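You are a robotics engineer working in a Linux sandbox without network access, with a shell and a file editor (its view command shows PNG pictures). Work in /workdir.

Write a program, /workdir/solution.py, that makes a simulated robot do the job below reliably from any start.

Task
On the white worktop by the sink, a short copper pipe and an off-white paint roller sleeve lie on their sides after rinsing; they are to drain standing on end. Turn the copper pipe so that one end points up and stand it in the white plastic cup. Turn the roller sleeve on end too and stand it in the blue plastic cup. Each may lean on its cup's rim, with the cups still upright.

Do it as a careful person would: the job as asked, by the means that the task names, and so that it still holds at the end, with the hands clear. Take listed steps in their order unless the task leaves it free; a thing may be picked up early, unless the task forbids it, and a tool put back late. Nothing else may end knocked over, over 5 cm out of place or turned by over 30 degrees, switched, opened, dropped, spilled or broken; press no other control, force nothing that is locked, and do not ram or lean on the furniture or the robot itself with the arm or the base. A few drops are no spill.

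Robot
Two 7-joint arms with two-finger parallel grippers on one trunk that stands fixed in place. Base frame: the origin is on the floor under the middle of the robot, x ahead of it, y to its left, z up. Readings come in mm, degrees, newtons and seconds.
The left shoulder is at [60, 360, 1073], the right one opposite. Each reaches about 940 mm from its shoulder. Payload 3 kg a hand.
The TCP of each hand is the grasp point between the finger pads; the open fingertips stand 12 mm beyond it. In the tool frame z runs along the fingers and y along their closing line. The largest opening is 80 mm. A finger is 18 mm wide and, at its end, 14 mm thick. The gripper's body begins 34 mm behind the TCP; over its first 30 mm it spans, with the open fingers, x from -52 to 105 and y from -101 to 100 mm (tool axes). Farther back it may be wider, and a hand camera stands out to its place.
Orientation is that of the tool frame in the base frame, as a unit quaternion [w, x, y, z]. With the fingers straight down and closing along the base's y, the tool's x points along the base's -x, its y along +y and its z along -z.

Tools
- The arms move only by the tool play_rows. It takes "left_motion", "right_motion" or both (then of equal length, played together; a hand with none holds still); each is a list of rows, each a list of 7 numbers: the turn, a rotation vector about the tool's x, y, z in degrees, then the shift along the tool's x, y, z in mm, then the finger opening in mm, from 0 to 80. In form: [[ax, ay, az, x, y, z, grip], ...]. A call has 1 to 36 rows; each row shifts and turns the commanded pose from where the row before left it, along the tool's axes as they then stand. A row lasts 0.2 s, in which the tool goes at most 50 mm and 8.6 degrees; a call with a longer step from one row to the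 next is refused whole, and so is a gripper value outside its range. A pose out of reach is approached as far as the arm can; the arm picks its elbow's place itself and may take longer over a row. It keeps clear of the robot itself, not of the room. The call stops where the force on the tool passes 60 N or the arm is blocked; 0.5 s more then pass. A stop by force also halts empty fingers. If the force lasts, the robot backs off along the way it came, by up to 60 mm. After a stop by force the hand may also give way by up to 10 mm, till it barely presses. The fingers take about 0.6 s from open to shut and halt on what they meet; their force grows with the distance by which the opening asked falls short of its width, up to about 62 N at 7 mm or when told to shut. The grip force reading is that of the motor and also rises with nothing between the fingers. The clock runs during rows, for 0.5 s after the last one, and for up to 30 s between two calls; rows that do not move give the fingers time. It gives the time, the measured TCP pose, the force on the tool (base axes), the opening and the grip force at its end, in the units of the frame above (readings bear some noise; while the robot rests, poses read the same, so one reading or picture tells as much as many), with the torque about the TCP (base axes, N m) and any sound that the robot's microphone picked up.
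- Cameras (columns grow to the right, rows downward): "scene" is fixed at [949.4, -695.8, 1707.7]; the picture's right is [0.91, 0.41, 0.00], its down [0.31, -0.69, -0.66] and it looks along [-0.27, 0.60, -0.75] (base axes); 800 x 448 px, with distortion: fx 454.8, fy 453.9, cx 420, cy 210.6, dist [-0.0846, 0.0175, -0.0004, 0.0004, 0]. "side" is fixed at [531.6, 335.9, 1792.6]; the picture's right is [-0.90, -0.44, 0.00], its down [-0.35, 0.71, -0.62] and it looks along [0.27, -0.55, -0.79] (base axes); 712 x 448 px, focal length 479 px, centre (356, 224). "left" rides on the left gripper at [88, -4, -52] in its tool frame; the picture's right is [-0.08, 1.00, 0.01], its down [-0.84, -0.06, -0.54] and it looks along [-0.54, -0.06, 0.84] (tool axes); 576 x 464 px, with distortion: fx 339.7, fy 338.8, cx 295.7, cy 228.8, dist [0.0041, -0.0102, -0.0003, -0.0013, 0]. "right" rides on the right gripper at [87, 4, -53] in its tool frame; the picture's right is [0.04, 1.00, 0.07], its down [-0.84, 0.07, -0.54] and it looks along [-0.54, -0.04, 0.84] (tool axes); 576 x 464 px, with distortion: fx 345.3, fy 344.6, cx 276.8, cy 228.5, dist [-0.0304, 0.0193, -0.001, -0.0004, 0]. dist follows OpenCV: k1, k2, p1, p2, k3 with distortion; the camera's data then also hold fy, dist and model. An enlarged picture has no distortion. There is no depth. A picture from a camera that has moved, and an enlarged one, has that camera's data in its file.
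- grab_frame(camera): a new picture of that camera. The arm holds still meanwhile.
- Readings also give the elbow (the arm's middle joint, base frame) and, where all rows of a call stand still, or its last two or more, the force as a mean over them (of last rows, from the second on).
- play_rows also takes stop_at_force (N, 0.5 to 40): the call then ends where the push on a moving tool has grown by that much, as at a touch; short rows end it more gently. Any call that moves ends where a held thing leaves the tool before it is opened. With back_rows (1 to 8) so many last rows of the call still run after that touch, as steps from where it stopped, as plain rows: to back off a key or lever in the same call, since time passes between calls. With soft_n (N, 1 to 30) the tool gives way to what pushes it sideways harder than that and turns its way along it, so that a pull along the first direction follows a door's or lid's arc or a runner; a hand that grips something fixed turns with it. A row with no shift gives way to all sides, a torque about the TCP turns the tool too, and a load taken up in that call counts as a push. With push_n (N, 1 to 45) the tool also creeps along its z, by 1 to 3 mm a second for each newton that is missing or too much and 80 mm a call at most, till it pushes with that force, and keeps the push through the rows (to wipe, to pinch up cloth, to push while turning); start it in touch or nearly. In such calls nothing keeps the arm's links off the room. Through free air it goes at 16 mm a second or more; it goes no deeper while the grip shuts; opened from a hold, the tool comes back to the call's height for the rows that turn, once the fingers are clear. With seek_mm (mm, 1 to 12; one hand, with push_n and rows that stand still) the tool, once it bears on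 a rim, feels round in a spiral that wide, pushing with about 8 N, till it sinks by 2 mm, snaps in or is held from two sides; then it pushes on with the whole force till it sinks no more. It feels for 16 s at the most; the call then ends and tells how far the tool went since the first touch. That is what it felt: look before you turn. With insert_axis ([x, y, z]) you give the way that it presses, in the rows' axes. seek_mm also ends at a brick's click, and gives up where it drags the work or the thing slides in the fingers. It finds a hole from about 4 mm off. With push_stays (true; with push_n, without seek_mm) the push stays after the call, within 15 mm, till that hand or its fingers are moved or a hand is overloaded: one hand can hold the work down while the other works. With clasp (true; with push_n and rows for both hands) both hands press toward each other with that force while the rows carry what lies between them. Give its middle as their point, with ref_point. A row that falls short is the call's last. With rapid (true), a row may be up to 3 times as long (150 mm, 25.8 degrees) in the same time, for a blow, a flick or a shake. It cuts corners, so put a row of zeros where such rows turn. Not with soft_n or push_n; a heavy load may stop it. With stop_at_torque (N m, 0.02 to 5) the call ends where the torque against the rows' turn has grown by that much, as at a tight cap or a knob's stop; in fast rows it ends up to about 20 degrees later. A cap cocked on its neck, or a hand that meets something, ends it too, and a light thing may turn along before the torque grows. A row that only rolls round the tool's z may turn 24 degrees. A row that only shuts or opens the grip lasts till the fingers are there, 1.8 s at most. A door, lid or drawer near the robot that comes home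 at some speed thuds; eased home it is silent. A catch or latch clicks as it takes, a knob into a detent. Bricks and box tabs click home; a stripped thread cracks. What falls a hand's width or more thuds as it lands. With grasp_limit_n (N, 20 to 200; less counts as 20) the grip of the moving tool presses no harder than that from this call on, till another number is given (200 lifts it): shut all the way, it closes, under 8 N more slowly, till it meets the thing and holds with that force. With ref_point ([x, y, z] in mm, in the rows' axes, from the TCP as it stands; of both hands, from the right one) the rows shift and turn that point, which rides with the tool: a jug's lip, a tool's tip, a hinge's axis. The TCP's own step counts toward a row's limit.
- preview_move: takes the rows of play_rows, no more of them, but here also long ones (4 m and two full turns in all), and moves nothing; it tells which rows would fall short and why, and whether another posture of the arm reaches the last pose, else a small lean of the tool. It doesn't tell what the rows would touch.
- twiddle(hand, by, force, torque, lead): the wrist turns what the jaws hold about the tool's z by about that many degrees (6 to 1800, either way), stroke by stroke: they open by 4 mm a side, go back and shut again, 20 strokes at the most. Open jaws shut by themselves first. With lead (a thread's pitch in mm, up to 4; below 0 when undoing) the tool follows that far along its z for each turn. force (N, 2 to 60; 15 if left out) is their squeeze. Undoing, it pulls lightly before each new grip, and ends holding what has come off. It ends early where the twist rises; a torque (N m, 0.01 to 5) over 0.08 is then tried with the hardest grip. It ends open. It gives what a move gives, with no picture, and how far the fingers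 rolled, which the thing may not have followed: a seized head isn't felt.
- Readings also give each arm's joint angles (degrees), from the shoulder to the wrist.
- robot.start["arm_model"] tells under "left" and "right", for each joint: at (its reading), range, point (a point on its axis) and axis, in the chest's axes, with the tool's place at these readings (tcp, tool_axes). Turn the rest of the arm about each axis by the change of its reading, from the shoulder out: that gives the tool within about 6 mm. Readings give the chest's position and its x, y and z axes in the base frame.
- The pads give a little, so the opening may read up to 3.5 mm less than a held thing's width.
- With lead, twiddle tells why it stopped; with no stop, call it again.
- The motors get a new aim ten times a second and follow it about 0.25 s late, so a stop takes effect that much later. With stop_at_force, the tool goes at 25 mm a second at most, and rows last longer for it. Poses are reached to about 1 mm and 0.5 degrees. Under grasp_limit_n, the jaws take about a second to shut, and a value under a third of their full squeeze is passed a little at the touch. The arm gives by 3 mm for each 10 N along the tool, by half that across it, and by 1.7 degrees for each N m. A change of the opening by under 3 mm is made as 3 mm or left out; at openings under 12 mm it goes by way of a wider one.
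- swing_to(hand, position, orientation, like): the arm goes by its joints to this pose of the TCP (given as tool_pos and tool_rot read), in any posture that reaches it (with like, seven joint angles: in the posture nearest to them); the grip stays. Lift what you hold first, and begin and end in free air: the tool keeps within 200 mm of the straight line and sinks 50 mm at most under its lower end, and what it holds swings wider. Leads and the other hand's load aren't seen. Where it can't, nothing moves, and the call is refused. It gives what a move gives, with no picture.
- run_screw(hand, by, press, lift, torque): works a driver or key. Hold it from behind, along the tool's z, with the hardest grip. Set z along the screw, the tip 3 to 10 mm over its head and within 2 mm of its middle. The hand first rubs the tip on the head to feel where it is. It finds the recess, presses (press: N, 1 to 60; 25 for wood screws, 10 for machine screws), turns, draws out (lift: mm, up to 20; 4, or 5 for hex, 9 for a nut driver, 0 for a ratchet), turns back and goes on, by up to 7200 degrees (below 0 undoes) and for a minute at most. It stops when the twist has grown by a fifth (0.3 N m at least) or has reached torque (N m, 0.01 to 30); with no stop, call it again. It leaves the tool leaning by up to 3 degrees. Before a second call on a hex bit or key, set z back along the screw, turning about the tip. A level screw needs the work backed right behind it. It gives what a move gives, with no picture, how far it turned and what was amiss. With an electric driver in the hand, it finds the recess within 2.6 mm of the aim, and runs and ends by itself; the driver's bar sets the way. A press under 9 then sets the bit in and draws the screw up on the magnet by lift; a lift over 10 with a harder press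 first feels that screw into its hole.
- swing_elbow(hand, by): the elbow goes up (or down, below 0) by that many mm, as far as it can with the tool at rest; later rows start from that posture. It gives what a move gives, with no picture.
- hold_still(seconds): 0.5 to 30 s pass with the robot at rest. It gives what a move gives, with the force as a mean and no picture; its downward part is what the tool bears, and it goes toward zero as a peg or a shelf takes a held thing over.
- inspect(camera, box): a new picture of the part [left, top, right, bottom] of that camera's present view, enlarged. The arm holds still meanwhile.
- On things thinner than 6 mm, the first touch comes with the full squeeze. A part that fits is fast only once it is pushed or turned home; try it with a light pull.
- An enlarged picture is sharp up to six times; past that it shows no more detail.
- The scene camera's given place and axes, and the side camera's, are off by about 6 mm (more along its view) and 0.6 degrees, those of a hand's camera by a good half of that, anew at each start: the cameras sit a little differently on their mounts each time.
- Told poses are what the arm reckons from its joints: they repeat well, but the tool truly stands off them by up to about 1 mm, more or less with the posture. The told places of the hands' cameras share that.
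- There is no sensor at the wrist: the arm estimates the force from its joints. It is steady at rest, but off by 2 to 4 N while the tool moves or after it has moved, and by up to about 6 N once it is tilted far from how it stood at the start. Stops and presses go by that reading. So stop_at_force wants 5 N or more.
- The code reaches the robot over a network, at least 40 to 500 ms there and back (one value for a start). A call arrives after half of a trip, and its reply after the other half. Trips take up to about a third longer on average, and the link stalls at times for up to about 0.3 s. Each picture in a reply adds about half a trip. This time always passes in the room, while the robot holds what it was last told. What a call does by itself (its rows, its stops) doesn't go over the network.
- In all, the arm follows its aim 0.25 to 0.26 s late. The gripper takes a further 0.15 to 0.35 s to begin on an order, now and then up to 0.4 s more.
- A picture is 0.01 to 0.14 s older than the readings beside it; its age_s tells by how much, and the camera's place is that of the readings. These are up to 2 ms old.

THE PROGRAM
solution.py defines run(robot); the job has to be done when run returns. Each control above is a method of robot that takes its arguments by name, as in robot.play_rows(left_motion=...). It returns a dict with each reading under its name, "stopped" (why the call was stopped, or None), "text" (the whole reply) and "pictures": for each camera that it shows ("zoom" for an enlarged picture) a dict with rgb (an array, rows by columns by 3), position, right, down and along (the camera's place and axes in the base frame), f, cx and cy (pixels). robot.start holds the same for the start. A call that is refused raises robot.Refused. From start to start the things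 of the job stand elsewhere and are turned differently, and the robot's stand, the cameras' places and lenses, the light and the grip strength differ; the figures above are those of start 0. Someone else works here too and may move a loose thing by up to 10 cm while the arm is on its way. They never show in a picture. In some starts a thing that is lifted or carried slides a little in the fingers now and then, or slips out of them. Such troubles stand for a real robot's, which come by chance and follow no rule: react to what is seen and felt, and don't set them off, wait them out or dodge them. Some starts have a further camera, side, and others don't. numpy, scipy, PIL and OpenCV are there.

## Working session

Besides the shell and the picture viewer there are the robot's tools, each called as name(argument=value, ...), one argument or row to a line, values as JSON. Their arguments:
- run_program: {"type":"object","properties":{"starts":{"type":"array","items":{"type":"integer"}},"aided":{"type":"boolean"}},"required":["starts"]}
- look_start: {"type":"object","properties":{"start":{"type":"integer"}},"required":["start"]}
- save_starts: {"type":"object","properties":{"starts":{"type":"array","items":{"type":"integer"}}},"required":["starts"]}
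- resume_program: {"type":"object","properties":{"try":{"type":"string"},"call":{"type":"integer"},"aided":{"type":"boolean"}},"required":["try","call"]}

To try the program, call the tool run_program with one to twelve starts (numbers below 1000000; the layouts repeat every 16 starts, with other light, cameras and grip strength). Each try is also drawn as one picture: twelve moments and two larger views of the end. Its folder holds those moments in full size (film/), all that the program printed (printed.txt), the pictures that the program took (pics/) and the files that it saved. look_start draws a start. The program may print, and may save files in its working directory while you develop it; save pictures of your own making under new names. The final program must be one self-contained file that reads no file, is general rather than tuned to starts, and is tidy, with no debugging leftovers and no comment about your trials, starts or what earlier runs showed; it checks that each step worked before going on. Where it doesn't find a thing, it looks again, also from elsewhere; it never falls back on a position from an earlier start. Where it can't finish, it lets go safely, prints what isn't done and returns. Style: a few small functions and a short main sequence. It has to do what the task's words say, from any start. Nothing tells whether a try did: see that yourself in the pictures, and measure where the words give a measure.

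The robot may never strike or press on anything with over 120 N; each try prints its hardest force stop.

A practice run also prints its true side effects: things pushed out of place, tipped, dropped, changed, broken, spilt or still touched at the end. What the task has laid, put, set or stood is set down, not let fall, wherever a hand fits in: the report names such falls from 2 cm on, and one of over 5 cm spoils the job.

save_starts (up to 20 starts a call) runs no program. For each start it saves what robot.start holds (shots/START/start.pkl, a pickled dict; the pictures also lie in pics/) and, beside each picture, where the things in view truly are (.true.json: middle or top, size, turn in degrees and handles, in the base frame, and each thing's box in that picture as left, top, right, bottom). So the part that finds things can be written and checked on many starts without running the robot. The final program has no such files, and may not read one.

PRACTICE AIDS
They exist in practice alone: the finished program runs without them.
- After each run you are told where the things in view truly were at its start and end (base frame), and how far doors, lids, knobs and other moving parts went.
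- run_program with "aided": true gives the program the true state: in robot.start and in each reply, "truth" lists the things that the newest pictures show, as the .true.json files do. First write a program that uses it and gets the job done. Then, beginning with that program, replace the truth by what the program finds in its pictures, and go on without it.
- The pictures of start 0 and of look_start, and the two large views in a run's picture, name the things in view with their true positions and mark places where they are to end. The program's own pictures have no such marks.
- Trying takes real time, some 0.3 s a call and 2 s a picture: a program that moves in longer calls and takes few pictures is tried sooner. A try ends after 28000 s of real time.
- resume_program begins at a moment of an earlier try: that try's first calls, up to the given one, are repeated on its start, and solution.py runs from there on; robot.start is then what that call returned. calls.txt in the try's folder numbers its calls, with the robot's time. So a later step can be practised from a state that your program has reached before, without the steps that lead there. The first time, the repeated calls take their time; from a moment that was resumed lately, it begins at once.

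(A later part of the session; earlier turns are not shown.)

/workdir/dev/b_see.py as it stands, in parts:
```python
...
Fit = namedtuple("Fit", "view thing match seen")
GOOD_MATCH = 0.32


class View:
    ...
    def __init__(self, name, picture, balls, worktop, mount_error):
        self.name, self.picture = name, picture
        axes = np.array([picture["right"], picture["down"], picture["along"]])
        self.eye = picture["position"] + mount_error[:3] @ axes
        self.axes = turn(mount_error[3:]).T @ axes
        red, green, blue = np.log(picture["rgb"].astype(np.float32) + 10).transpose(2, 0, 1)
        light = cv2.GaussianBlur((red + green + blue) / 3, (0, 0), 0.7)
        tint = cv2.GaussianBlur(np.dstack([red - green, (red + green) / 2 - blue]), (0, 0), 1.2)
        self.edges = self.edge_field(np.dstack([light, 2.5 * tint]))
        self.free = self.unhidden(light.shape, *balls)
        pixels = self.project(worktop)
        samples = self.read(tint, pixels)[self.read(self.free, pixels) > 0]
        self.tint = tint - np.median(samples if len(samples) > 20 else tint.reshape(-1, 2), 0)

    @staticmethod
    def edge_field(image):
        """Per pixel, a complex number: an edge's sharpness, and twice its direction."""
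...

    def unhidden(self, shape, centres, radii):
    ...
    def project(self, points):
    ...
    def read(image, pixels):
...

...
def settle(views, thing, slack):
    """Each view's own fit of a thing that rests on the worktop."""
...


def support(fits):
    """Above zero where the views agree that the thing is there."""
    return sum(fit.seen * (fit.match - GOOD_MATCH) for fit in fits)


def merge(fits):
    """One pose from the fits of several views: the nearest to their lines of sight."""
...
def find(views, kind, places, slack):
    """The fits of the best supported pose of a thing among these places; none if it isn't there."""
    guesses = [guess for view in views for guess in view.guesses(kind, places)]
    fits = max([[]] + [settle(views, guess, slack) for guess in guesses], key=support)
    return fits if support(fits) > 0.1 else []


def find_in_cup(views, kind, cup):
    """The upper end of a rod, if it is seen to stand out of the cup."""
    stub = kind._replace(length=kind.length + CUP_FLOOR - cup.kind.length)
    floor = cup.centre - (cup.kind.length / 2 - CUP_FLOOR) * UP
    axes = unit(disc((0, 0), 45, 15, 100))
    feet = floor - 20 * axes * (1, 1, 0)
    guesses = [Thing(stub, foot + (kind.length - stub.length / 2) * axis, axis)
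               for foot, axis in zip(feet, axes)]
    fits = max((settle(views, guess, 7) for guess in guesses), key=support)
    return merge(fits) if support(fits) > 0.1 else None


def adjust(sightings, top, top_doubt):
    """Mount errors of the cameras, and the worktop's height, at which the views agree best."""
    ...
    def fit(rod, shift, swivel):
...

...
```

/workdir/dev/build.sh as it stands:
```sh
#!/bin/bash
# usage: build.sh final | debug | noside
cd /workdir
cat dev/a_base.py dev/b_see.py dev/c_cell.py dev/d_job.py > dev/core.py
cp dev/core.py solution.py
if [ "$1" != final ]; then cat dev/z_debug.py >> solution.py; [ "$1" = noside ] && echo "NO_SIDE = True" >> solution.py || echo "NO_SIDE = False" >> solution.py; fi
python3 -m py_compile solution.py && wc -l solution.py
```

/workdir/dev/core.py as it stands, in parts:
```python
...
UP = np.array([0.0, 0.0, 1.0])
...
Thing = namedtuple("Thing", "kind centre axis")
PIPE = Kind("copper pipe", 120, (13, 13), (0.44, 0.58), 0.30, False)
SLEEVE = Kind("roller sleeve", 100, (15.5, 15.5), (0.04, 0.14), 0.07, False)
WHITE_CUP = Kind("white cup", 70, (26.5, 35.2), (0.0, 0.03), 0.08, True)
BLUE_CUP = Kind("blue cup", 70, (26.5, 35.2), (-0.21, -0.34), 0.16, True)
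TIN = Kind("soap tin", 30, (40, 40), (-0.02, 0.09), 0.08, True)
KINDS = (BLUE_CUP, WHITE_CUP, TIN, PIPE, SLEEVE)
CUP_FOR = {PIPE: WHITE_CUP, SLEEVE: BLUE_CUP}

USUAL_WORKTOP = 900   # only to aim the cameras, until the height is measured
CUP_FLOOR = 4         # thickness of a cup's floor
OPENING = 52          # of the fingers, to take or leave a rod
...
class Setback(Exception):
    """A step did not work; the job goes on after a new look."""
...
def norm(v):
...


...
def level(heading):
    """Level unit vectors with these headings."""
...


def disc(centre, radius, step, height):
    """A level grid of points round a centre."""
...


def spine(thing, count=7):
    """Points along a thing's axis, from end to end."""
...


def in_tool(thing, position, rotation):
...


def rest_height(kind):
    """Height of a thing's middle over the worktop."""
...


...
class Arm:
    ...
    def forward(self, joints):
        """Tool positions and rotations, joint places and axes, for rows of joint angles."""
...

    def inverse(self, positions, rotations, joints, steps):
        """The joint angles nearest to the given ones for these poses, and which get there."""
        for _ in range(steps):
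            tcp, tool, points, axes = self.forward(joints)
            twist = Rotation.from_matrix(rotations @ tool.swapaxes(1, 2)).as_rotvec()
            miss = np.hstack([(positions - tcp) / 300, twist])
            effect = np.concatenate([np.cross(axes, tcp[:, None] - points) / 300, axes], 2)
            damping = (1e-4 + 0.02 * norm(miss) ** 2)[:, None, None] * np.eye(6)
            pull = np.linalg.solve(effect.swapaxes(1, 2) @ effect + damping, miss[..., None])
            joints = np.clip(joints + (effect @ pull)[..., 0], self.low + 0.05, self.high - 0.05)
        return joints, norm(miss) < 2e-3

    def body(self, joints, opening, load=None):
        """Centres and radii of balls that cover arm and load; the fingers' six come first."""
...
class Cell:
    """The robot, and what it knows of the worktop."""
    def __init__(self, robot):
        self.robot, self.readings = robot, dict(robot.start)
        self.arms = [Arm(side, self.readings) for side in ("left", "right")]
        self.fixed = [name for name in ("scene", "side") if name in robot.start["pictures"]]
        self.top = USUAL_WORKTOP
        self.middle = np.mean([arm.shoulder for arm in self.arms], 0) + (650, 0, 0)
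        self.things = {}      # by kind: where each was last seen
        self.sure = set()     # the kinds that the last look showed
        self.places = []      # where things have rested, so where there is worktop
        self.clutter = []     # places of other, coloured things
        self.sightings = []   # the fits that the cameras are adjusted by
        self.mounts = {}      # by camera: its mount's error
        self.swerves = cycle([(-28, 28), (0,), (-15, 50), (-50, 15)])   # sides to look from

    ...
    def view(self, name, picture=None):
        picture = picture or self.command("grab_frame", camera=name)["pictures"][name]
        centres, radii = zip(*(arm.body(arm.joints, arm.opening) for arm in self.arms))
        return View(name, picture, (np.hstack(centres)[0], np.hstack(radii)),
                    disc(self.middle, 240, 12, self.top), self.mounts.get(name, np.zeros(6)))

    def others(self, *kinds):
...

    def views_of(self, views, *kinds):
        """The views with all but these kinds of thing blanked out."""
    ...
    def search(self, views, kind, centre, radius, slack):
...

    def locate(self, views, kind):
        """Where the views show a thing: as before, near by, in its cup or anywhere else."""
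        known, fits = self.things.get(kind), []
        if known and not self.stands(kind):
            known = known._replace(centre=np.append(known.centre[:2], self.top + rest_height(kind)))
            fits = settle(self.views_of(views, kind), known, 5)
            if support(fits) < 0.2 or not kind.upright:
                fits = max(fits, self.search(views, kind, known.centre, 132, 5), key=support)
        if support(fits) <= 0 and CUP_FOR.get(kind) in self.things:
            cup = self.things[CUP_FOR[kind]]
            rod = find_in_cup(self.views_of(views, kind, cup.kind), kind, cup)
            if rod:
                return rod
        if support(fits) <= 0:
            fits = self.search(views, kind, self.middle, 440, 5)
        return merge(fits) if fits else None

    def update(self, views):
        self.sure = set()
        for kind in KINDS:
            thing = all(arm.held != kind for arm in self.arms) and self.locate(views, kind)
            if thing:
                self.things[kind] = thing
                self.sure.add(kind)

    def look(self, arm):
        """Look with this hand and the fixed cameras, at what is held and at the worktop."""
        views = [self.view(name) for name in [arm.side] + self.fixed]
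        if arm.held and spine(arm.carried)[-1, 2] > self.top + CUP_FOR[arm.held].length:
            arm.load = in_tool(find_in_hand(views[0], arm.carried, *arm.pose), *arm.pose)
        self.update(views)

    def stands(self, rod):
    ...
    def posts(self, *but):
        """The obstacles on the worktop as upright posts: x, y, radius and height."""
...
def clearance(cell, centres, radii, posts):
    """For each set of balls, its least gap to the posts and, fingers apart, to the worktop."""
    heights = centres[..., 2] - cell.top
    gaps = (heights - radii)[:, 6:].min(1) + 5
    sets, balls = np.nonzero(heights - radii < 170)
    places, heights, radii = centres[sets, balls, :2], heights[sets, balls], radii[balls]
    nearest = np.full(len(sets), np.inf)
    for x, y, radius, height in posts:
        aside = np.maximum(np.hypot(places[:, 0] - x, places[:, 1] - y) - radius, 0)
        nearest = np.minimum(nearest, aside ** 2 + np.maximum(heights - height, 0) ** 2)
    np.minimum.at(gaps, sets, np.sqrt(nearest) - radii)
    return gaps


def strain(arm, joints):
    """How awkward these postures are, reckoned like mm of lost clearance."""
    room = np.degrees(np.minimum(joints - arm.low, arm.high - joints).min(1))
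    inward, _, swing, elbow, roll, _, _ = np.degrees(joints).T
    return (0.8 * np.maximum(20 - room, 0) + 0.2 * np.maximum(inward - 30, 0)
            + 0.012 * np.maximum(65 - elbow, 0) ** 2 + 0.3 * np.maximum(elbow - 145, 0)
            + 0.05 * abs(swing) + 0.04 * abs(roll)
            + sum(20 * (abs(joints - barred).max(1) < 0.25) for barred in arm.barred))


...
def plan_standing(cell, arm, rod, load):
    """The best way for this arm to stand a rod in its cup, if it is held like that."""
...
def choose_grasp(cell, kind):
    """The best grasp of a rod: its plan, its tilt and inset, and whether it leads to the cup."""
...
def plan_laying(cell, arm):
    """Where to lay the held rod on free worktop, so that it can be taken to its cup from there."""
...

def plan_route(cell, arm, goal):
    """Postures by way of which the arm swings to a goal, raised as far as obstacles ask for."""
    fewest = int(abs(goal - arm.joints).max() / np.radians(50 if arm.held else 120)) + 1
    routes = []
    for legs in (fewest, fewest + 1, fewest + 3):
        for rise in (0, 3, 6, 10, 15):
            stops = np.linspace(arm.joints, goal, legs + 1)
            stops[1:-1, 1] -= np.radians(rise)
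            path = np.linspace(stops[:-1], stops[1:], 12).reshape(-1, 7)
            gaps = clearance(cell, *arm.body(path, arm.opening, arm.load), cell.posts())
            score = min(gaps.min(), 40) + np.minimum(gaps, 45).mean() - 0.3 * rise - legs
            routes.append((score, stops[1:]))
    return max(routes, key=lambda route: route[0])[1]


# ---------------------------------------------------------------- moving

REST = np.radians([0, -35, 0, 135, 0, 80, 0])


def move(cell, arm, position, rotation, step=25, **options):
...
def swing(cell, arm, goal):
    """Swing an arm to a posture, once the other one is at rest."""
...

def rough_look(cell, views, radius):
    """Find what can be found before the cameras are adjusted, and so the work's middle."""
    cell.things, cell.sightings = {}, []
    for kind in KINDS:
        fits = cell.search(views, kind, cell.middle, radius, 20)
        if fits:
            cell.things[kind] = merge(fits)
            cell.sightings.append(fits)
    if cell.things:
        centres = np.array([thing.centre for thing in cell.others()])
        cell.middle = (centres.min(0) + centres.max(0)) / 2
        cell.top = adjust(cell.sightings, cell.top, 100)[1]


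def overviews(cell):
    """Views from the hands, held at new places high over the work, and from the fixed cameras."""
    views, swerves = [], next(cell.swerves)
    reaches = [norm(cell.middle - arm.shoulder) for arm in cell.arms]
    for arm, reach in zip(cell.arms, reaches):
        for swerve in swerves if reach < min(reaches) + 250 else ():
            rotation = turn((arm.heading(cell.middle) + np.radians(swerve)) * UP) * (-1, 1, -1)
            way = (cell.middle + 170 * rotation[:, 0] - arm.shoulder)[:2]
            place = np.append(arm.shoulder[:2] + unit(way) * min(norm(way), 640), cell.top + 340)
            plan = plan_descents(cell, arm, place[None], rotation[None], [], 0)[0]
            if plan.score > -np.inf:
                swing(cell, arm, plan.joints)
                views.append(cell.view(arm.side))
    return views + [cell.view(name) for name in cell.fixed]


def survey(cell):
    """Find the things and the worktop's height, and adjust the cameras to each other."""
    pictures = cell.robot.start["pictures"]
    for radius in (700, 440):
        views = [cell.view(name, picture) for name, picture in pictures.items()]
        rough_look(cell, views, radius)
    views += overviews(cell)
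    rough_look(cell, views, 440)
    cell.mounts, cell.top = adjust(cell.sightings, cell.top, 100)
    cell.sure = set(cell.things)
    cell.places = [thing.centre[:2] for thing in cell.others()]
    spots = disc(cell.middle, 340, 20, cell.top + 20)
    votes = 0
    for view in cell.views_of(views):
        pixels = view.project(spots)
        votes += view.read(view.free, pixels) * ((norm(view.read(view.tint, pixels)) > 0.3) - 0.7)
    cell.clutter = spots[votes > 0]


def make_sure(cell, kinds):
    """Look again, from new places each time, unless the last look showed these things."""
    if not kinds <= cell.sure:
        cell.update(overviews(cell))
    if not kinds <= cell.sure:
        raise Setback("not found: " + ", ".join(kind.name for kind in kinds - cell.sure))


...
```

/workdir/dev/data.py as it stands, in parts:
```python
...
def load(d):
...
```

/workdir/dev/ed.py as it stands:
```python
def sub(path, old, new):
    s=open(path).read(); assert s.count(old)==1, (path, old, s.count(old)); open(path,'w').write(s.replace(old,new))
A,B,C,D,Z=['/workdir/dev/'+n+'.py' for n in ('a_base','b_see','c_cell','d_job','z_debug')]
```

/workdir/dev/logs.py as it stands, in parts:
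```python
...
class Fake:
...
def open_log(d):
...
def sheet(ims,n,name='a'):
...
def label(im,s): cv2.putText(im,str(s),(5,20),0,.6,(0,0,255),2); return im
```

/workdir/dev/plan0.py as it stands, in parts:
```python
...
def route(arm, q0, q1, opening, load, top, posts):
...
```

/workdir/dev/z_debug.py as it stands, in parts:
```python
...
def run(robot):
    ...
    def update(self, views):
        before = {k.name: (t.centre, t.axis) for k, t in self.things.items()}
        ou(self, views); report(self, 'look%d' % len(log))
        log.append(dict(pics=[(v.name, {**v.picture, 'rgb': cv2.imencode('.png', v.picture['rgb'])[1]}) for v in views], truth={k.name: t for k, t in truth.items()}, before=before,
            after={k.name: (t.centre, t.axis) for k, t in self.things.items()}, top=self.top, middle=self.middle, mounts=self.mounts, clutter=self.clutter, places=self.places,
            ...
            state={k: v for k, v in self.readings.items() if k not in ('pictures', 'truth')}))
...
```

```bash
cd /workdir && python3 - <<'EOF'
exec(open('/workdir/dev/ed.py').read())
def between(path,a,b,new):
    s=open(path).read(); i=s.index(a); j=s.index(b,i) if b else len(s); open(path,'w').write(s[:i]+new+s[j:])
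open('/workdir/dev/ed.py','a').write('''def between(path,a,b,new):
    s=open(path).read(); i=s.index(a); j=s.index(b,i) if b else len(s); open(path,'w').write(s[:i]+new+s[j:])
''')
sub(B,'GOOD_MATCH = 0.32\n','GOOD_MATCH = 0.32    # enough to tell where a thing is\nFAINT_MATCH = 0.17   # enough to tell that it is still there\n')
sub(B,'''        tint = cv2.GaussianBlur(np.dstack([red - green, (red + green) / 2 - blue]), (0, 0), 1.2)
        self.edges = self.edge_field(np.dstack([light, 2.5 * tint]))
        self.free = self.unhidden(light.shape, *balls)
        pixels = self.project(worktop)
        samples = self.read(tint, pixels)[self.read(self.free, pixels) > 0]
        self.tint = tint - np.median(samples if len(samples) > 20 else tint.reshape(-1, 2), 0)
''','''        tint = np.dstack([red - green, (red + green) / 2 - blue])
        self.tint = cv2.GaussianBlur(tint, (0, 0), 1.2)
        self.edges = self.edge_field(np.dstack([light, 2.5 * self.tint]))
        self.free = self.unhidden(light.shape, *balls)
        self.balance(worktop)

    def balance(self, worktop):
        """Take the tint round this point of the worktop as neutral."""
        pixels = self.project(disc(worktop, 240, 12, worktop[2]))
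        samples = self.read(self.tint, pixels)[self.read(self.free, pixels) > 0]
        self.tint -= np.median(samples if len(samples) > 20 else self.tint.reshape(-1, 2), 0)
''')
sub(B,'''def support(fits):''','''def support(fits, match=GOOD_MATCH):''')
sub(B,'(fit.match - GOOD_MATCH)','(fit.match - match)')
sub(B,'''    """The upper end of a rod, if it is seen to stand out of the cup."""''','''    """The fits of a rod's upper end that stands out of the cup; none if it isn't there."""''')
sub(B,'''    return merge(fits) if support(fits) > 0.1 else None
''','''    return fits if support(fits) > 0.1 else []
''')
sub(C,'''                    disc(self.middle, 240, 12, self.top), self''','''                    (*self.middle[:2], self.top), self''')
sub(C,'''        self.middle = np.mean([arm.shoulder for arm in self.arms], 0) + (650, 0, 0)
''','''        self.middle = None    # of the things on the worktop
''')
between(C,'    def locate(','    def look(','''    def locate(self, views, kind, anywhere):
        """Where the views show a thing: as before, in its cup, near by or, if asked, anywhere."""
        known, cup = self.things.get(kind), self.things.get(CUP_FOR.get(kind))
        fits = moved = []
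        if known and not self.stands(kind):
            known = known._replace(centre=np.append(known.centre[:2], self.top + rest_height(kind)))
            fits = settle(self.views_of(views, kind), known, 5)
            if sum(fit.seen for fit in fits) > 0.4 and (support(fits) < 0.2 or not kind.upright):
                moved = self.search(views, kind, known.centre, 132, 5)
        if cup and support(fits) < 0.2:
            fits = find_in_cup(self.views_of(views, kind, cup.kind), kind, cup) or fits
        if anywhere and support(fits) < 0.2:
            moved = self.search(views, kind, self.middle, WORK_RADIUS, 5) or moved
        if moved and support(moved) > support(fits) + 0.1:
            fits = moved
        if support(fits) > 0:
            return merge(fits)
        return known if support(fits, FAINT_MATCH) > 0.02 else None

    def update(self, views, anywhere):
        self.sure = set()
        for kind in KINDS:
            in_hand = any(arm.held == kind for arm in self.arms)
            thing = None if in_hand else self.locate(views, kind, anywhere)
            if thing:
                self.things[kind] = thing
                self.sure.add(kind)

''')
sub(C,'        self.update(views)\n','        self.update(views, anywhere=False)\n')
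sub(D,'cell.update(overviews(cell))','cell.update(overviews(cell), anywhere=True)')
sub(Z,'def update(self, views):','def update(self, views, anywhere):'); sub(Z,'ou(self, views);','ou(self, views, anywhere);')
sub(A,'CUP_FLOOR = 4 ','WORK_RADIUS = 440     # round the middle of the work; what lies beyond is unknown\nCUP_FLOOR = 4 ')
sub(C,'''    gaps = (heights - radii)[:, 6:].min(1) + 5
''','''    unknown = np.clip(norm(centres[..., :2] - cell.middle[:2]) - WORK_RADIUS, 0, 100)
    gaps = (heights - radii - unknown)[:, 6:].min(1) + 5
''')
sub(C,'''            + 0.05 * abs(swing) + 0.04 * abs(roll)''','''            + 0.0015 * swing ** 2 + 0.04 * abs(roll)''')
sub(A,'''    def inverse(self, positions, rotations, joints, steps):
        """The joint angles nearest to the given ones for these poses, and which get there."""''','''    def inverse(self, positions, rotations, joints, steps, turn_weight=1):
        """The joint angles nearest to the given ones for these poses, and which get there."""''')
sub(A,'''            miss = np.hstack([(positions - tcp) / 300, twist])
            effect = np.concatenate([np.cross(axes, tcp[:, None] - points) / 300, axes], 2)
''','''            miss = np.hstack([(positions - tcp) / 300, turn_weight * twist])
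            effect = np.dstack([np.cross(axes, tcp[:, None] - points) / 300, turn_weight * axes])
''')
between(C,'def plan_route(',None,'''def plan_route(cell, arm, goal):
    """Postures by way of which the arm swings to a goal, with the tool high over the things."""
    fewest = int(abs(goal - arm.joints).max() / np.radians(50 if arm.held else 120)) + 1
    routes = []
    for legs in (fewest, fewest + 1, fewest + 4):
        for height in (170, 220, 270):
            stops = np.linspace(arm.joints, goal, legs + 1)
            positions, rotations, _, _ = arm.forward(stops)
            positions = np.linspace(positions[0], positions[-1], legs + 1)
            positions[1:-1, 2] = np.maximum(positions[1:-1, 2], cell.top + height)
            stops, _ = arm.inverse(positions, rotations, stops, 10, turn_weight=0)
            path = np.linspace(stops[:-1], stops[1:], 12).reshape(-1, 7)
            gaps = clearance(cell, *arm.body(path, arm.opening, arm.load), cell.posts())
            if gaps.min() > min(gaps[0], gaps[-1], 20) - 3:
                score = min(gaps.min(), 40) + np.minimum(gaps, 45).mean() - height / 50 - legs
                routes.append((score, stops[1:]))
    if not routes:
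        raise Setback(f"the {arm.side} arm has no free way")
    return max(routes, key=lambda route: route[0])[1]
''')
between(D,'def rough_look(','def overviews(','''def rough_look(cell, views, middle, top):
    """Find the things near a guessed place. Gives the support, their middle and their height."""
    cell.middle, cell.top, cell.things, cell.sightings = middle, top, {}, []
    for view in views:
        view.balance((*middle[:2], top))
    for kind in KINDS:
        fits = cell.search(views, kind, middle, WORK_RADIUS, 20)
        if fits:
            cell.things[kind] = merge(fits)
            cell.sightings.append(fits)
    if cell.things:
        centres = np.array([thing.centre for thing in cell.others()])
        cell.middle = (centres.min(0) + centres.max(0)) / 2
        cell.top = adjust(cell.sightings, top, 100)[1]
    return sum(map(support, cell.sightings)), cell.middle, cell.top


''')
between(D,'''    pictures = cell.robot.start["pictures"]''','    cell.mounts, cell.top = adjust(cell.sightings, cell.top, 100)','''    views = [cell.view(name) for name in ["left", "right"] + cell.fixed]
    guesses = 780 * level(np.radians([0, -45, 45]))
    _, cell.middle, cell.top = max((rough_look(cell, views, guess, USUAL_WORKTOP)
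                                    for guess in guesses), key=lambda found: found[0])
    views += overviews(cell)
    rough_look(cell, views, cell.middle, cell.top)
    if len(cell.things) < 3:
        raise Setback("too few things were found on the worktop")
''')
EOF
cat > dev/t8.py <<'EOF'
exec(open('/workdir/dev/logs.py').read())
import json
N={'copper ferrule pipe':PIPE,'mini roller sleeve':SLEEVE,'white mixing cup':WHITE_CUP,'blue mixing cup':BLUE_CUP,'open soap paste tin':TIN}
def truth(s):
    T={}
    for f in glob.glob(f'/workdir/shots/{s}/pics/*.true.json'):
        tr=json.load(open(f))
        for t in (tr['things'] if isinstance(tr,dict) else tr):
            if t['name'] in N: k=N[t['name']]; T[k]=Thing(k,np.array(t['centre']),UP if k.upright else level(np.radians(t['yaw'])))
    return T
if __name__=='__main__' and sys.argv[0].endswith('t8.py'):
  for s in map(int,sys.argv[1:]):
    st=pickle.load(open(f'/workdir/shots/{s}/start.pkl','rb')); T=truth(s); st['pictures'].pop('side',None)
    cell=Cell(Fake(st)); cell.middle=np.array([780,0,0.]); views=[cell.view(n,p) for n,p in st['pictures'].items()]; o=[]; t0=time.time()
    for g in 780*level(np.radians([0,-45,45])):
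        r=rough_look(cell,views,g,900); o.append('%.1f z%3.0f '%(r[0],r[2]-T[PIPE].centre[2]+13)+' '.join(k.name[0]+('%.0f'%norm((t.centre-T[k].centre)[:2]) if k in T else '') for k,t in cell.things.items()))
    print(s,' | '.join(o),'%.0fs'%(time.time()-t0),flush=True)
EOF
export OMP_NUM_THREADS=1; python3 dev/t8.py $(seq 0 9) > /tmp/o1 & python3 dev/t8.py $(seq 10 19) > /tmp/o2; wait; cat /tmp/o1 /tmp/o2
```

```text
0 3.1 z -4 b20 w13 s15 c10 r10 | 0.4 z-12 c20 | 0.2 z-13 c750 18s
1 3.1 z  3 b8 w8 s c4 r10 | 1.1 z  6 c4 | 0.2 z-13 r360 16s
2 3.4 z  4 b5 w13 s c5 r9 | 0.0 z-12  | 0.3 z-12 r509 14s
3 0.0 z -1  | 3.2 z  8 b4 w5 s c3 r5 | 0.0 z -1  14s
4 3.1 z  2 b8 w12 s c6 r10 | 1.3 z  4 w16 c6 | 0.0 z-18  13s
5 3.3 z -6 b5 w3 s c6 r1 | 1.0 z -4 c5 | 0.1 z-18 r527 16s
6 0.0 z -1  | 3.3 z -1 b6 w5 s2 c6 r2 | 0.0 z -1  14s
7 2.6 z -5 b3 w388 c4 r5 | 0.0 z-14  | 0.5 z -6 b2 r512 16s
8 3.0 z  0 b5 w3 s13 c2 r4 | 0.9 z -3 c2 | 0.1 z-10 c893 17s
9 3.5 z -1 b9 w5 s8 c4 r8 | 0.3 z -4 w5 | 0.0 z-11  16s
10 3.2 z  2 b6 w10 s7 c6 r11 | 1.3 z -1 c7 | 0.0 z-15  20s
11 0.0 z -2  | 3.4 z  2 b4 w7 s c1 r2 | 0.0 z -2  12s
12 3.4 z  2 b5 w4 s6 c6 r9 | 1.3 z  2 c6 r466 | 0.1 z-17 r405 18s
13 2.8 z  3 b7 w5 s11 c3 r5 | 0.8 z -3 c3 | 0.3 z-13 c768 16s
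14 3.9 z -2 b3 w1 s c3 r2 | 0.4 z -4 w0 | 0.0 z -8  16s
15 3.2 z -2 b11 w13 s10 c14 r8 | 1.0 z -0 c14 | 0.2 z-12 c852 15s
16 3.4 z -2 b9 w9 s9 c6 r4 | 0.4 z-13 c19 | 0.0 z-13  16s
17 3.1 z  7 b5 w4 s c4 r3 | 1.2 z  8 c4 | 0.2 z-14 c733 27s
18 3.2 z  1 b8 w7 s c7 r8 | 0.0 z-12  | 0.0 z-12  16s
19 0.2 z-23 c840 | 2.4 z  1 b4 w498 s c3 r4 | 0.0 z -1  16s
```

```bash
cd /workdir && python3 - <<'EOF'
exec(open('/workdir/dev/ed.py').read())
sub(A,'KINDS = (BLUE_CUP, WHITE_CUP, TIN, PIPE, SLEEVE)','KINDS = (BLUE_CUP, TIN, WHITE_CUP, PIPE, SLEEVE)')
sub(C,'''        self.middle = None    # of the things on the worktop
''','''        self.middle = WORK_GUESSES[0]
''')
sub(A,'USUAL_WORKTOP = 900 ','WORK_GUESSES = np.array([(780, 0, 0), (550, -550, 0), (550, 550, 0)])   # ahead, right, left\nUSUAL_WORKTOP = 900 ')
sub(D,'''    guesses = 780 * level(np.radians([0, -45, 45]))
    _, cell.middle, cell.top = max((rough_look(cell, views, guess, USUAL_WORKTOP)
                                    for guess in guesses), key=lambda found: found[0])
''','''    looks = [rough_look(cell, views, guess, USUAL_WORKTOP) for guess in WORK_GUESSES]
    _, cell.middle, cell.top = max(looks, key=lambda look: look[0])
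''')
EOF
cat > dev/t9.py <<'EOF'
# offline planner test: kinematic stand-in for the robot
exec(open('/workdir/dev/t8.py').read())
def setup(s,rng,shake):
    st=pickle.load(open(f'/workdir/shots/{s}/start.pkl','rb')); T=truth(s)
    if TIN not in T:
        old=pickle.load(open(glob.glob(f'/workdir/runs/0[01][09]_start{s%16}')[0]+'/log.pkl','rb'))
        for e in old:
            if 'open soap paste tin' in e['truth']: T[TIN]=Thing(TIN,np.array(e['truth']['open soap paste tin']['centre']),UP); break
    cell=Cell(Fake(st)); cell.top=T[PIPE].centre[2]-13; c=np.array([t.centre for t in T.values()]); cell.middle=(c.min(0)+c.max(0))/2; cell.places=list(c[:,:2]); cell.things=T
    for k in (PIPE,SLEEVE) if shake else ():
        while 1:
            t=Thing(k,T[k].centre+rng.uniform(0,100)*level(rng.uniform(0,6.3)),level(rng.uniform(0,6.3)))
            if min(norm(spine(t)[:,:2]-p[:2]).min()-p[2]-k.radii[0] for p in cell.posts(k))>10: T[k]=t; break
    return cell
def setq(cell,arm,q):
    p,r,_,_=arm.forward(q); cell.readings.update({arm.side+'_joint angles':np.degrees(q),arm.side+'_tool_pos':p[0],arm.side+'_tool_rot':np.roll(Rotation.from_matrix(r[0]).as_quat(),1)})
S=[]
def swing_leg(cell,arm,q):
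    path=np.linspace(arm.joints,q,20); c,r=arm.body(path,arm.opening,arm.load)
    S.append((clearance(cell,c,r,cell.posts()).min(),np.degrees(abs(q-arm.joints).max())*bool(arm.held),abs(np.degrees(q[2])),np.degrees(q[3])))
    o=[a for a in cell.arms if a is not arm][0]; c2,r2=o.body(o.joints,80)
    S[-1]+=((norm(c[:,:,None]-c2[0][None,None])-r[:,None]-r2).min(),)
    setq(cell,arm,q)
def job(cell,kind,out):
    for _ in range(4):
        (sc,arm,q,p,r),tilt,inset,for_cup=choose_grasp(cell,kind); cell.readings[arm.side+'_gripper_width']=52
        swing(cell,arm,q); rod=cell.things.pop(kind); rod=rod._replace(axis=rod.axis*np.sign(rod.axis@r[:,0]))
        arm.held,arm.load=kind,in_tool(rod,p,r); cell.readings[arm.side+'_gripper_width']=24
        out.append('%s%s t%d %.0f'%(kind.name[0],arm.side[0],tilt,sc))
        pl=plan_standing(cell,arm,kind,arm.load) if for_cup else None; ok=for_cup and pl.score>=-20
        if not ok: pl=plan_laying(cell,arm)
        out.append(('S' if ok else 'LAY')+'%.0f'%pl.score); swing(cell,arm,pl.joints)
        l=arm.load; cell.things[kind]=Thing(kind,pl.position+pl.rotation@l.centre,-pl.rotation@l.axis); arm.held=arm.load=None
        if ok: return
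    out.append('FAIL')
if sys.argv[0].endswith('t9.py'):
  for n in map(int,sys.argv[1:]):
    cell=setup(n%16,np.random.default_rng(n),n>=16); out=[]; S.clear(); Cell.view=lambda *a:None
    try:
        overviews(cell); job(cell,PIPE,out); job(cell,SLEEVE,out); overviews(cell); swing(cell,cell.arms[0],REST)
    except Setback as e: out.append('SETBACK '+str(e))
    a=np.array(S); print(n,' '.join(out),'| gap %.0f leg %.0f q3 %.0f q4 %.0f arms %.0f'%(a[:,0].min(),a[:,1].max(),a[:,2].max(),a[:,3].min(),a[:,4].min()),flush=True)
EOF
export OMP_NUM_THREADS=1; python3 dev/t8.py 7 19 2 > /tmp/o1 & python3 dev/t9.py $(seq 0 15) > /tmp/o2; wait; cat /tmp/o1 /tmp/o2
```

```text
7 3.0 z  1 b3 s w5 c4 r5 | 0.0 z-14  | 0.5 z -6 b2 r512 13s
19 0.2 z-23 c840 | 2.8 z  2 b4 s c3 r4 | 0.0 z -1  16s
2 3.4 z  4 b5 s w13 c5 r9 | 0.0 z-12  | 0.3 z-12 r509 15s
0 cr t40 26 S27 rl t40 28 S29 | gap 39 leg 49 q3 13 q4 49 arms 134
1 cl t40 24 S29 rl t40 27 S27 | gap 38 leg 38 q3 31 q4 50 arms 96
2 cr t35 28 S25 rl t40 11 S28 | gap 39 leg 47 q3 24 q4 45 arms 185
3 cr t40 8 S29 rr t40 27 S24 | gap 39 leg 50 q3 12 q4 78 arms 263
4 cr t30 25 S25 rl t40 26 S30 | gap 39 leg 46 q3 49 q4 67 arms 175
5 cr t30 24 S29 rl t45 17 S16 | gap 38 leg 45 q3 30 q4 44 arms 167
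6 cr t30 18 S23 rr t40 24 S25 | gap 39 leg 42 q3 14 q4 100 arms 239
7 cr t40 28 S27 rl t40 25 S28 | gap 39 leg 45 q3 29 q4 49 arms 159
8 cr t40 25 S29 rl t40 24 S25 | gap 39 leg 44 q3 25 q4 60 arms 159
9 cr t40 25 S29 rr t40 24 S30 | gap 39 leg 38 q3 21 q4 63 arms 23
10 cr t30 27 S29 rl t30 16 S18 | gap 39 leg 42 q3 12 q4 67 arms 189
11 cr t40 26 S27 rr t40 24 S27 | gap 39 leg 42 q3 32 q4 56 arms 294
12 cr t40 26 S30 rl t35 28 S28 | gap 38 leg 46 q3 50 q4 56 arms 208
13 cr t40 28 S29 rr t35 27 S29 | gap 39 leg 55 q3 17 q4 56 arms 138
14 cr t35 8 S29 rr t40 19 S26 | gap 39 leg 47 q3 15 q4 41 arms 90
15 cr t40 28 S30 rr t40 24 S30 | gap 39 leg 48 q3 46 q4 63 arms 178
```

```bash
cd /workdir && export OMP_NUM_THREADS=1; python3 dev/t9.py $(seq 16 95) > /tmp/o1 & python3 dev/t9.py $(seq 96 175) > /tmp/o2; wait; cat /tmp/o1 /tmp/o2 | awk '{n=NF; if ($0 ~ /LAY|FAIL|SETB| -[0-9]|S-/ || $(n-8)<25 || $(n-6)>65 || $(n-4)>70 || $(n-2)<36 || $n<30) print}'; cat /tmp/o1 /tmp/o2 | wc -l
```

```text
18 cr t35 28 S25 rl t0 30 LAY41 rl t40 26 S28 | gap 39 leg 43 q3 17 q4 45 arms 185
23 cr t40 18 S27 rl t40 25 S28 | gap 39 leg 48 q3 76 q4 49 arms 159
31 SETBACK no hand can get at the copper pipe | gap 216 leg 0 q3 6 q4 68 arms 178
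34 cr t35 28 S25 rl t15 30 LAY42 rl t40 26 S28 | gap 39 leg 42 q3 51 q4 45 arms 185
39 cr t40 22 S27 rl t40 27 S28 | gap 39 leg 47 q3 71 q4 49 arms 159
40 cr t40 25 S29 rr t40 23 S19 | gap 39 leg 38 q3 21 q4 41 arms -28
46 cl t30 6 LAY49 cr t40 28 S30 rr t40 26 S26 | gap 39 leg 47 q3 24 q4 43 arms 113
63 cr t40 -6 S30 rl t35 28 S24 | gap 39 leg 47 q3 18 q4 43 arms 178
82 cr t35 28 S25 rr t40 22 S29 | gap 39 leg 45 q3 21 q4 45 arms -23
85 cr t40 26 S29 rr t0 30 LAY36 rl t45 19 S16 | gap 38 leg 40 q3 23 q4 44 arms 76
89 cr t40 23 S29 rr t40 24 S30 | gap 39 leg 41 q3 21 q4 43 arms 20
94 cr t0 30 LAY30 cr t40 12 S30 rr t40 27 S26 | gap 39 leg 45 q3 12 q4 46 arms 200
95 SETBACK no hand can get at the copper pipe | gap 216 leg 0 q3 6 q4 68 arms 178
105 cr t-15 27 LAY54 cr t40 28 S29 rl t40 26 S30 | gap 39 leg 42 q3 28 q4 62 arms 192
114 cr t40 24 S19 rl t40 20 S28 | gap 39 leg 60 q3 71 q4 35 arms 185
122 cr t15 25 LAY51 cr t40 25 S30 rl t40 22 S29 | gap 39 leg 49 q3 16 q4 58 arms 189
128 cr t15 23 LAY50 cr t40 28 S27 rr t35 28 S30 | gap 39 leg 41 q3 14 q4 47 arms 134
130 cr t40 12 S14 rl t40 4 S28 | gap 39 leg 57 q3 18 q4 29 arms 185
138 cr t40 27 S30 rl t15 29 LAY35 rl t35 20 S25 | gap 39 leg 47 q3 41 q4 55 arms 189
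142 cr t40 23 S30 rl t35 19 S21 | gap 39 leg 47 q3 76 q4 38 arms 200
144 SETBACK no hand can get at the copper pipe | gap 215 leg 0 q3 6 q4 68 arms 134
146 cr t35 27 S25 rl t15 29 LAY42 rl t40 26 S28 | gap 39 leg 46 q3 51 q4 45 arms 157
154 cr t40 26 S30 rl t30 13 S18 | gap 39 leg 49 q3 16 q4 28 arms 189
167 cr t40 27 S27 rl t40 20 S28 | gap 39 leg 44 q3 75 q4 49 arms 159
169 cr t40 25 S29 rl t0 20 LAY46 rr t40 28 S30 | gap 39 leg 44 q3 28 q4 50 arms 189
160
```

```bash
cd /workdir && cat > /tmp/v.py <<'EOF'
exec(open('/workdir/dev/t9.py').read())
ims=[]
for n in (31,95,144,63):
    cell=setup(n%16,np.random.default_rng(n),True); c=cell.things[PIPE].centre; im=np.full((330,330,3),255,np.uint8)
    for x,y,r,h in cell.posts(): cv2.circle(im,(int(165-(y-c[1])),int(165-(x-c[0]))),int(r),(0,0,0))
    ims.append(label(im,f'{n} {c[:2].round()}'))
sheet(ims,4)
# how close has the other person left rods to things?
for d in sorted(glob.glob('runs/01[14]_*')):
    cell,log=open_log(d[5:]); 
    for k in ('copper pipe','roller sleeve'):
        for e,f in zip(log,log[1:]):
            a,b=e['truth'][k],f['truth'][k]; m=norm(np.array(a['centre'])-b['centre'])
            if m>5 and not any(e['loads']+f['loads']) and abs(b['tilt'])<10:
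                sp=spine(Thing(BY[k],np.array(b['centre']),level(np.radians(b['yaw']))),20)
                print(d[5:],k,'moved %.0f turn %.0f'%(m,b['yaw']-a['yaw']),'gap %.0f'%min(norm(sp[:,:2]-t['centre'][:2]).min()-BY[k].radii[0]-BY[n].radii[1] for n,t in f['truth'].items() if BY[n].upright))
EOF
python3 /tmp/v.py
```

```text
011_start5 roller sleeve moved 52 turn 1 gap 74
014_start16 copper pipe moved 52 turn 0 gap 132
014_start18 copper pipe moved 77 turn 0 gap 101
014_start20 copper pipe moved 97 turn 0 gap 191
014_start22 copper pipe moved 64 turn -1 gap 121
014_start22 copper pipe moved 8 turn 7 gap 118
014_start23 copper pipe moved 54 turn -1 gap 134
```

View /workdir/pics/a.png

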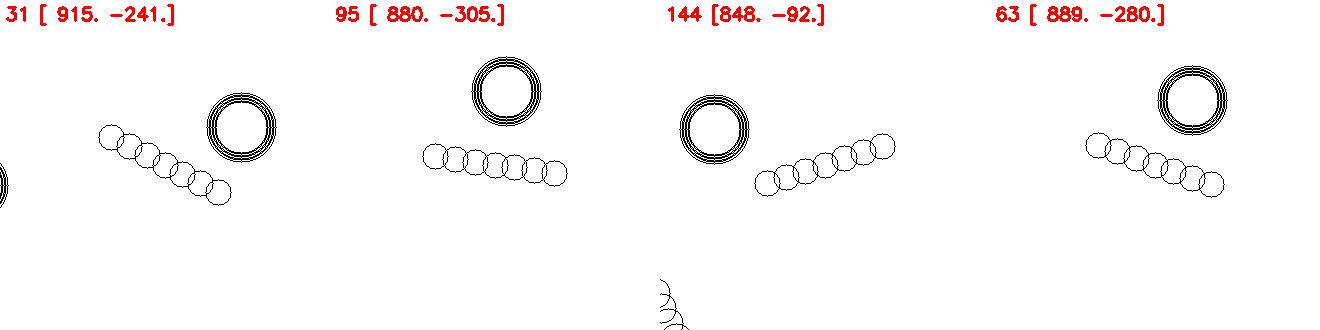

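```bash
cd /workdir && python3 - <<'EOF'
exec(open('/workdir/dev/ed.py').read())
sub(D,'REST = np.radians([0, -35','REST = np.radians([-18, -35')
EOF
cat > dev/t10.py <<'EOF'
exec(open('/workdir/dev/t9.py').read())
for s in map(int,sys.argv[1:]):
  for k in (PIPE,SLEEVE):
    cell=setup(s,None,False); t0=cell.things[k]; o=[]
    if k is SLEEVE: cell.things[PIPE]=Thing(PIPE,cell.things[WHITE_CUP].centre+29*UP,UP)
    for h in range(0,360,45):
        t=t0._replace(centre=t0.centre+85*level(np.radians(h))); cell.things[k]=t
        gap=min(norm(spine(t)[:,:2]-p[:2]).min()-p[2]-k.radii[0] for p in cell.posts(k))
        if gap<3: o.append('   .'); continue
        try: g,tilt,inset,fc=choose_grasp(cell,k); o.append(('%4.0f' if fc else 'L%3.0f')%g.score)
        except Setback: o.append('X%3.0f'%gap)
    print(s,k.name[0],t0.centre[:2],'%4.0f'%np.degrees(np.arctan2(t0.axis[1],t0.axis[0])),' '.join(o),flush=True)
EOF
export OMP_NUM_THREADS=1; python3 dev/t10.py $(seq 0 7) > /tmp/o1 & python3 dev/t10.py $(seq 8 15) > /tmp/o2; wait; cat /tmp/o1 /tmp/o2
```

```text
0 c [ 774. -121.]  -96   25    .   26    .   26   27   26   27
0 r [677.  48.]  -26   13    .   24   25   27   27   28   28
1 c [ 644. -129.]   -5    .    .   25   24   24   24   24   25
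1 r [650. 146.]   49   26   26   27   27   27   27   27   26
2 c [685. -84.] -160 L 16    .    .    .   26   30   29   30
2 r [745. 161.]  180   26    .   25   24   25   22 L  8 L 30
3 c [ 388. -600.]  178   19   26   28   28   29   12    .    .
3 r [ 648. -374.]   51   20   25   28   28   27   27   26   26
4 c [ 668. -174.]  113    5    .   27   27   27   27   26   27
4 r [693.  14.]  102   17 L 30   22   26   26   26   26   12
5 c [ 790. -242.]  116   20 L  9 L 29   27   27   27   26   27
5 r [673.   5.]   -4   18    .   17   15   16   17   18   18
6 c [ 440. -485.] -168    .   12   14   28   28   28   28   22
6 r [ 570. -348.]  153    .   25   28   27   24   13    .    .
7 c [683.  -3.] -147   27 L 26    .    .   29   21   25   27
7 r [672. 113.]  -57    7 L 27   25   27   27   24   21   23
8 c [ 722. -148.]   51   25   21   21   24   26   25   25   26
8 r [650. 177.]   25 L 22    .   25   28   27   24   25 L 17
9 c [709. -86.]    3   14   23   24   25   23   24    .   15
9 r [678. 122.]  144    .   15   21   22   29   25   27    .
10 c [ 758. -160.]  128   28 L 27    .   27   27   27   26   26
10 r [676. 116.] -115   15    .    .   19   27   22    .    .
11 c [ 512. -495.]   68   26    .   26   24   26   27   27   27
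11 r [ 636. -367.]   12   23   23   27   28   28   28   23    .
12 c [ 714. -113.]   31   26   28   28   27   26   26   22   24
12 r [738.  88.]  -85   10    .   22   26   26   26   26   27
13 c [ 600. -164.] -179   25   13   26   26   28   28   28   27
13 r [640.  31.]   12   28   27   24   28   27   25   25   28
14 c [748. -77.]  159   14    .    .   24   28   25   26   23
14 r [732.  53.]  128   -3   18   21   18   27   27   26   10
15 c [ 833. -278.]    4    .   28   28   28   28   28   28    .
15 r [716.  21.]   47   22    .   26   27   24   22   21   22
```

```bash
cd /workdir && bash dev/build.sh noside && cat > dev/rep.sh <<'EOF'
#!/bin/bash
# compact report of a batch of runs
cd /workdir
for d in runs/$1_*; do python3 - $d <<'PY'
import sys,re
L=open(sys.argv[1]+'/out.txt').read().split('\n'); o=[]; errs=[]; herr=[]
for l in L:
    w=l.split()
    if not w: continue
    if w[0].startswith('look'):
        errs+=[(int(b),a,w[0]) for a,b in re.findall(r'(\b[a-z]{2}\^?) (\d+)(?= \||$)',l) if a!='so']
        herr+=[float(x) for x in re.findall(r'err ([\d.]+)',l)]
    elif w[0]=='choose_grasp': o.append(f'G:{w[1][0]}{w[3][0]}{w[4]}{w[5]}{w[7][0]}]')
    elif w[0]=='lower': o.append('v'+w[1])
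    elif w[0]=='go_into_cup': o.append('IN' if w[1]=='True' else 'notIN')
    elif w[0]=='plan_laying': o.append('LAY'+w[1])
    elif w[0]=='Done:': o.append('DONE')
    elif w[0] not in('rough','rough_look'): o.append('<'+' '.join(w).replace('Setback: the ','').replace('copper ','').replace('roller ','')[:70]+'>')
print(sys.argv[1][9:],' '.join(o)[:900],'| maxerr',max(errs,default=''),'held',max(herr,default=''))
PY
done
EOF
```

```text
1036 solution.py
```

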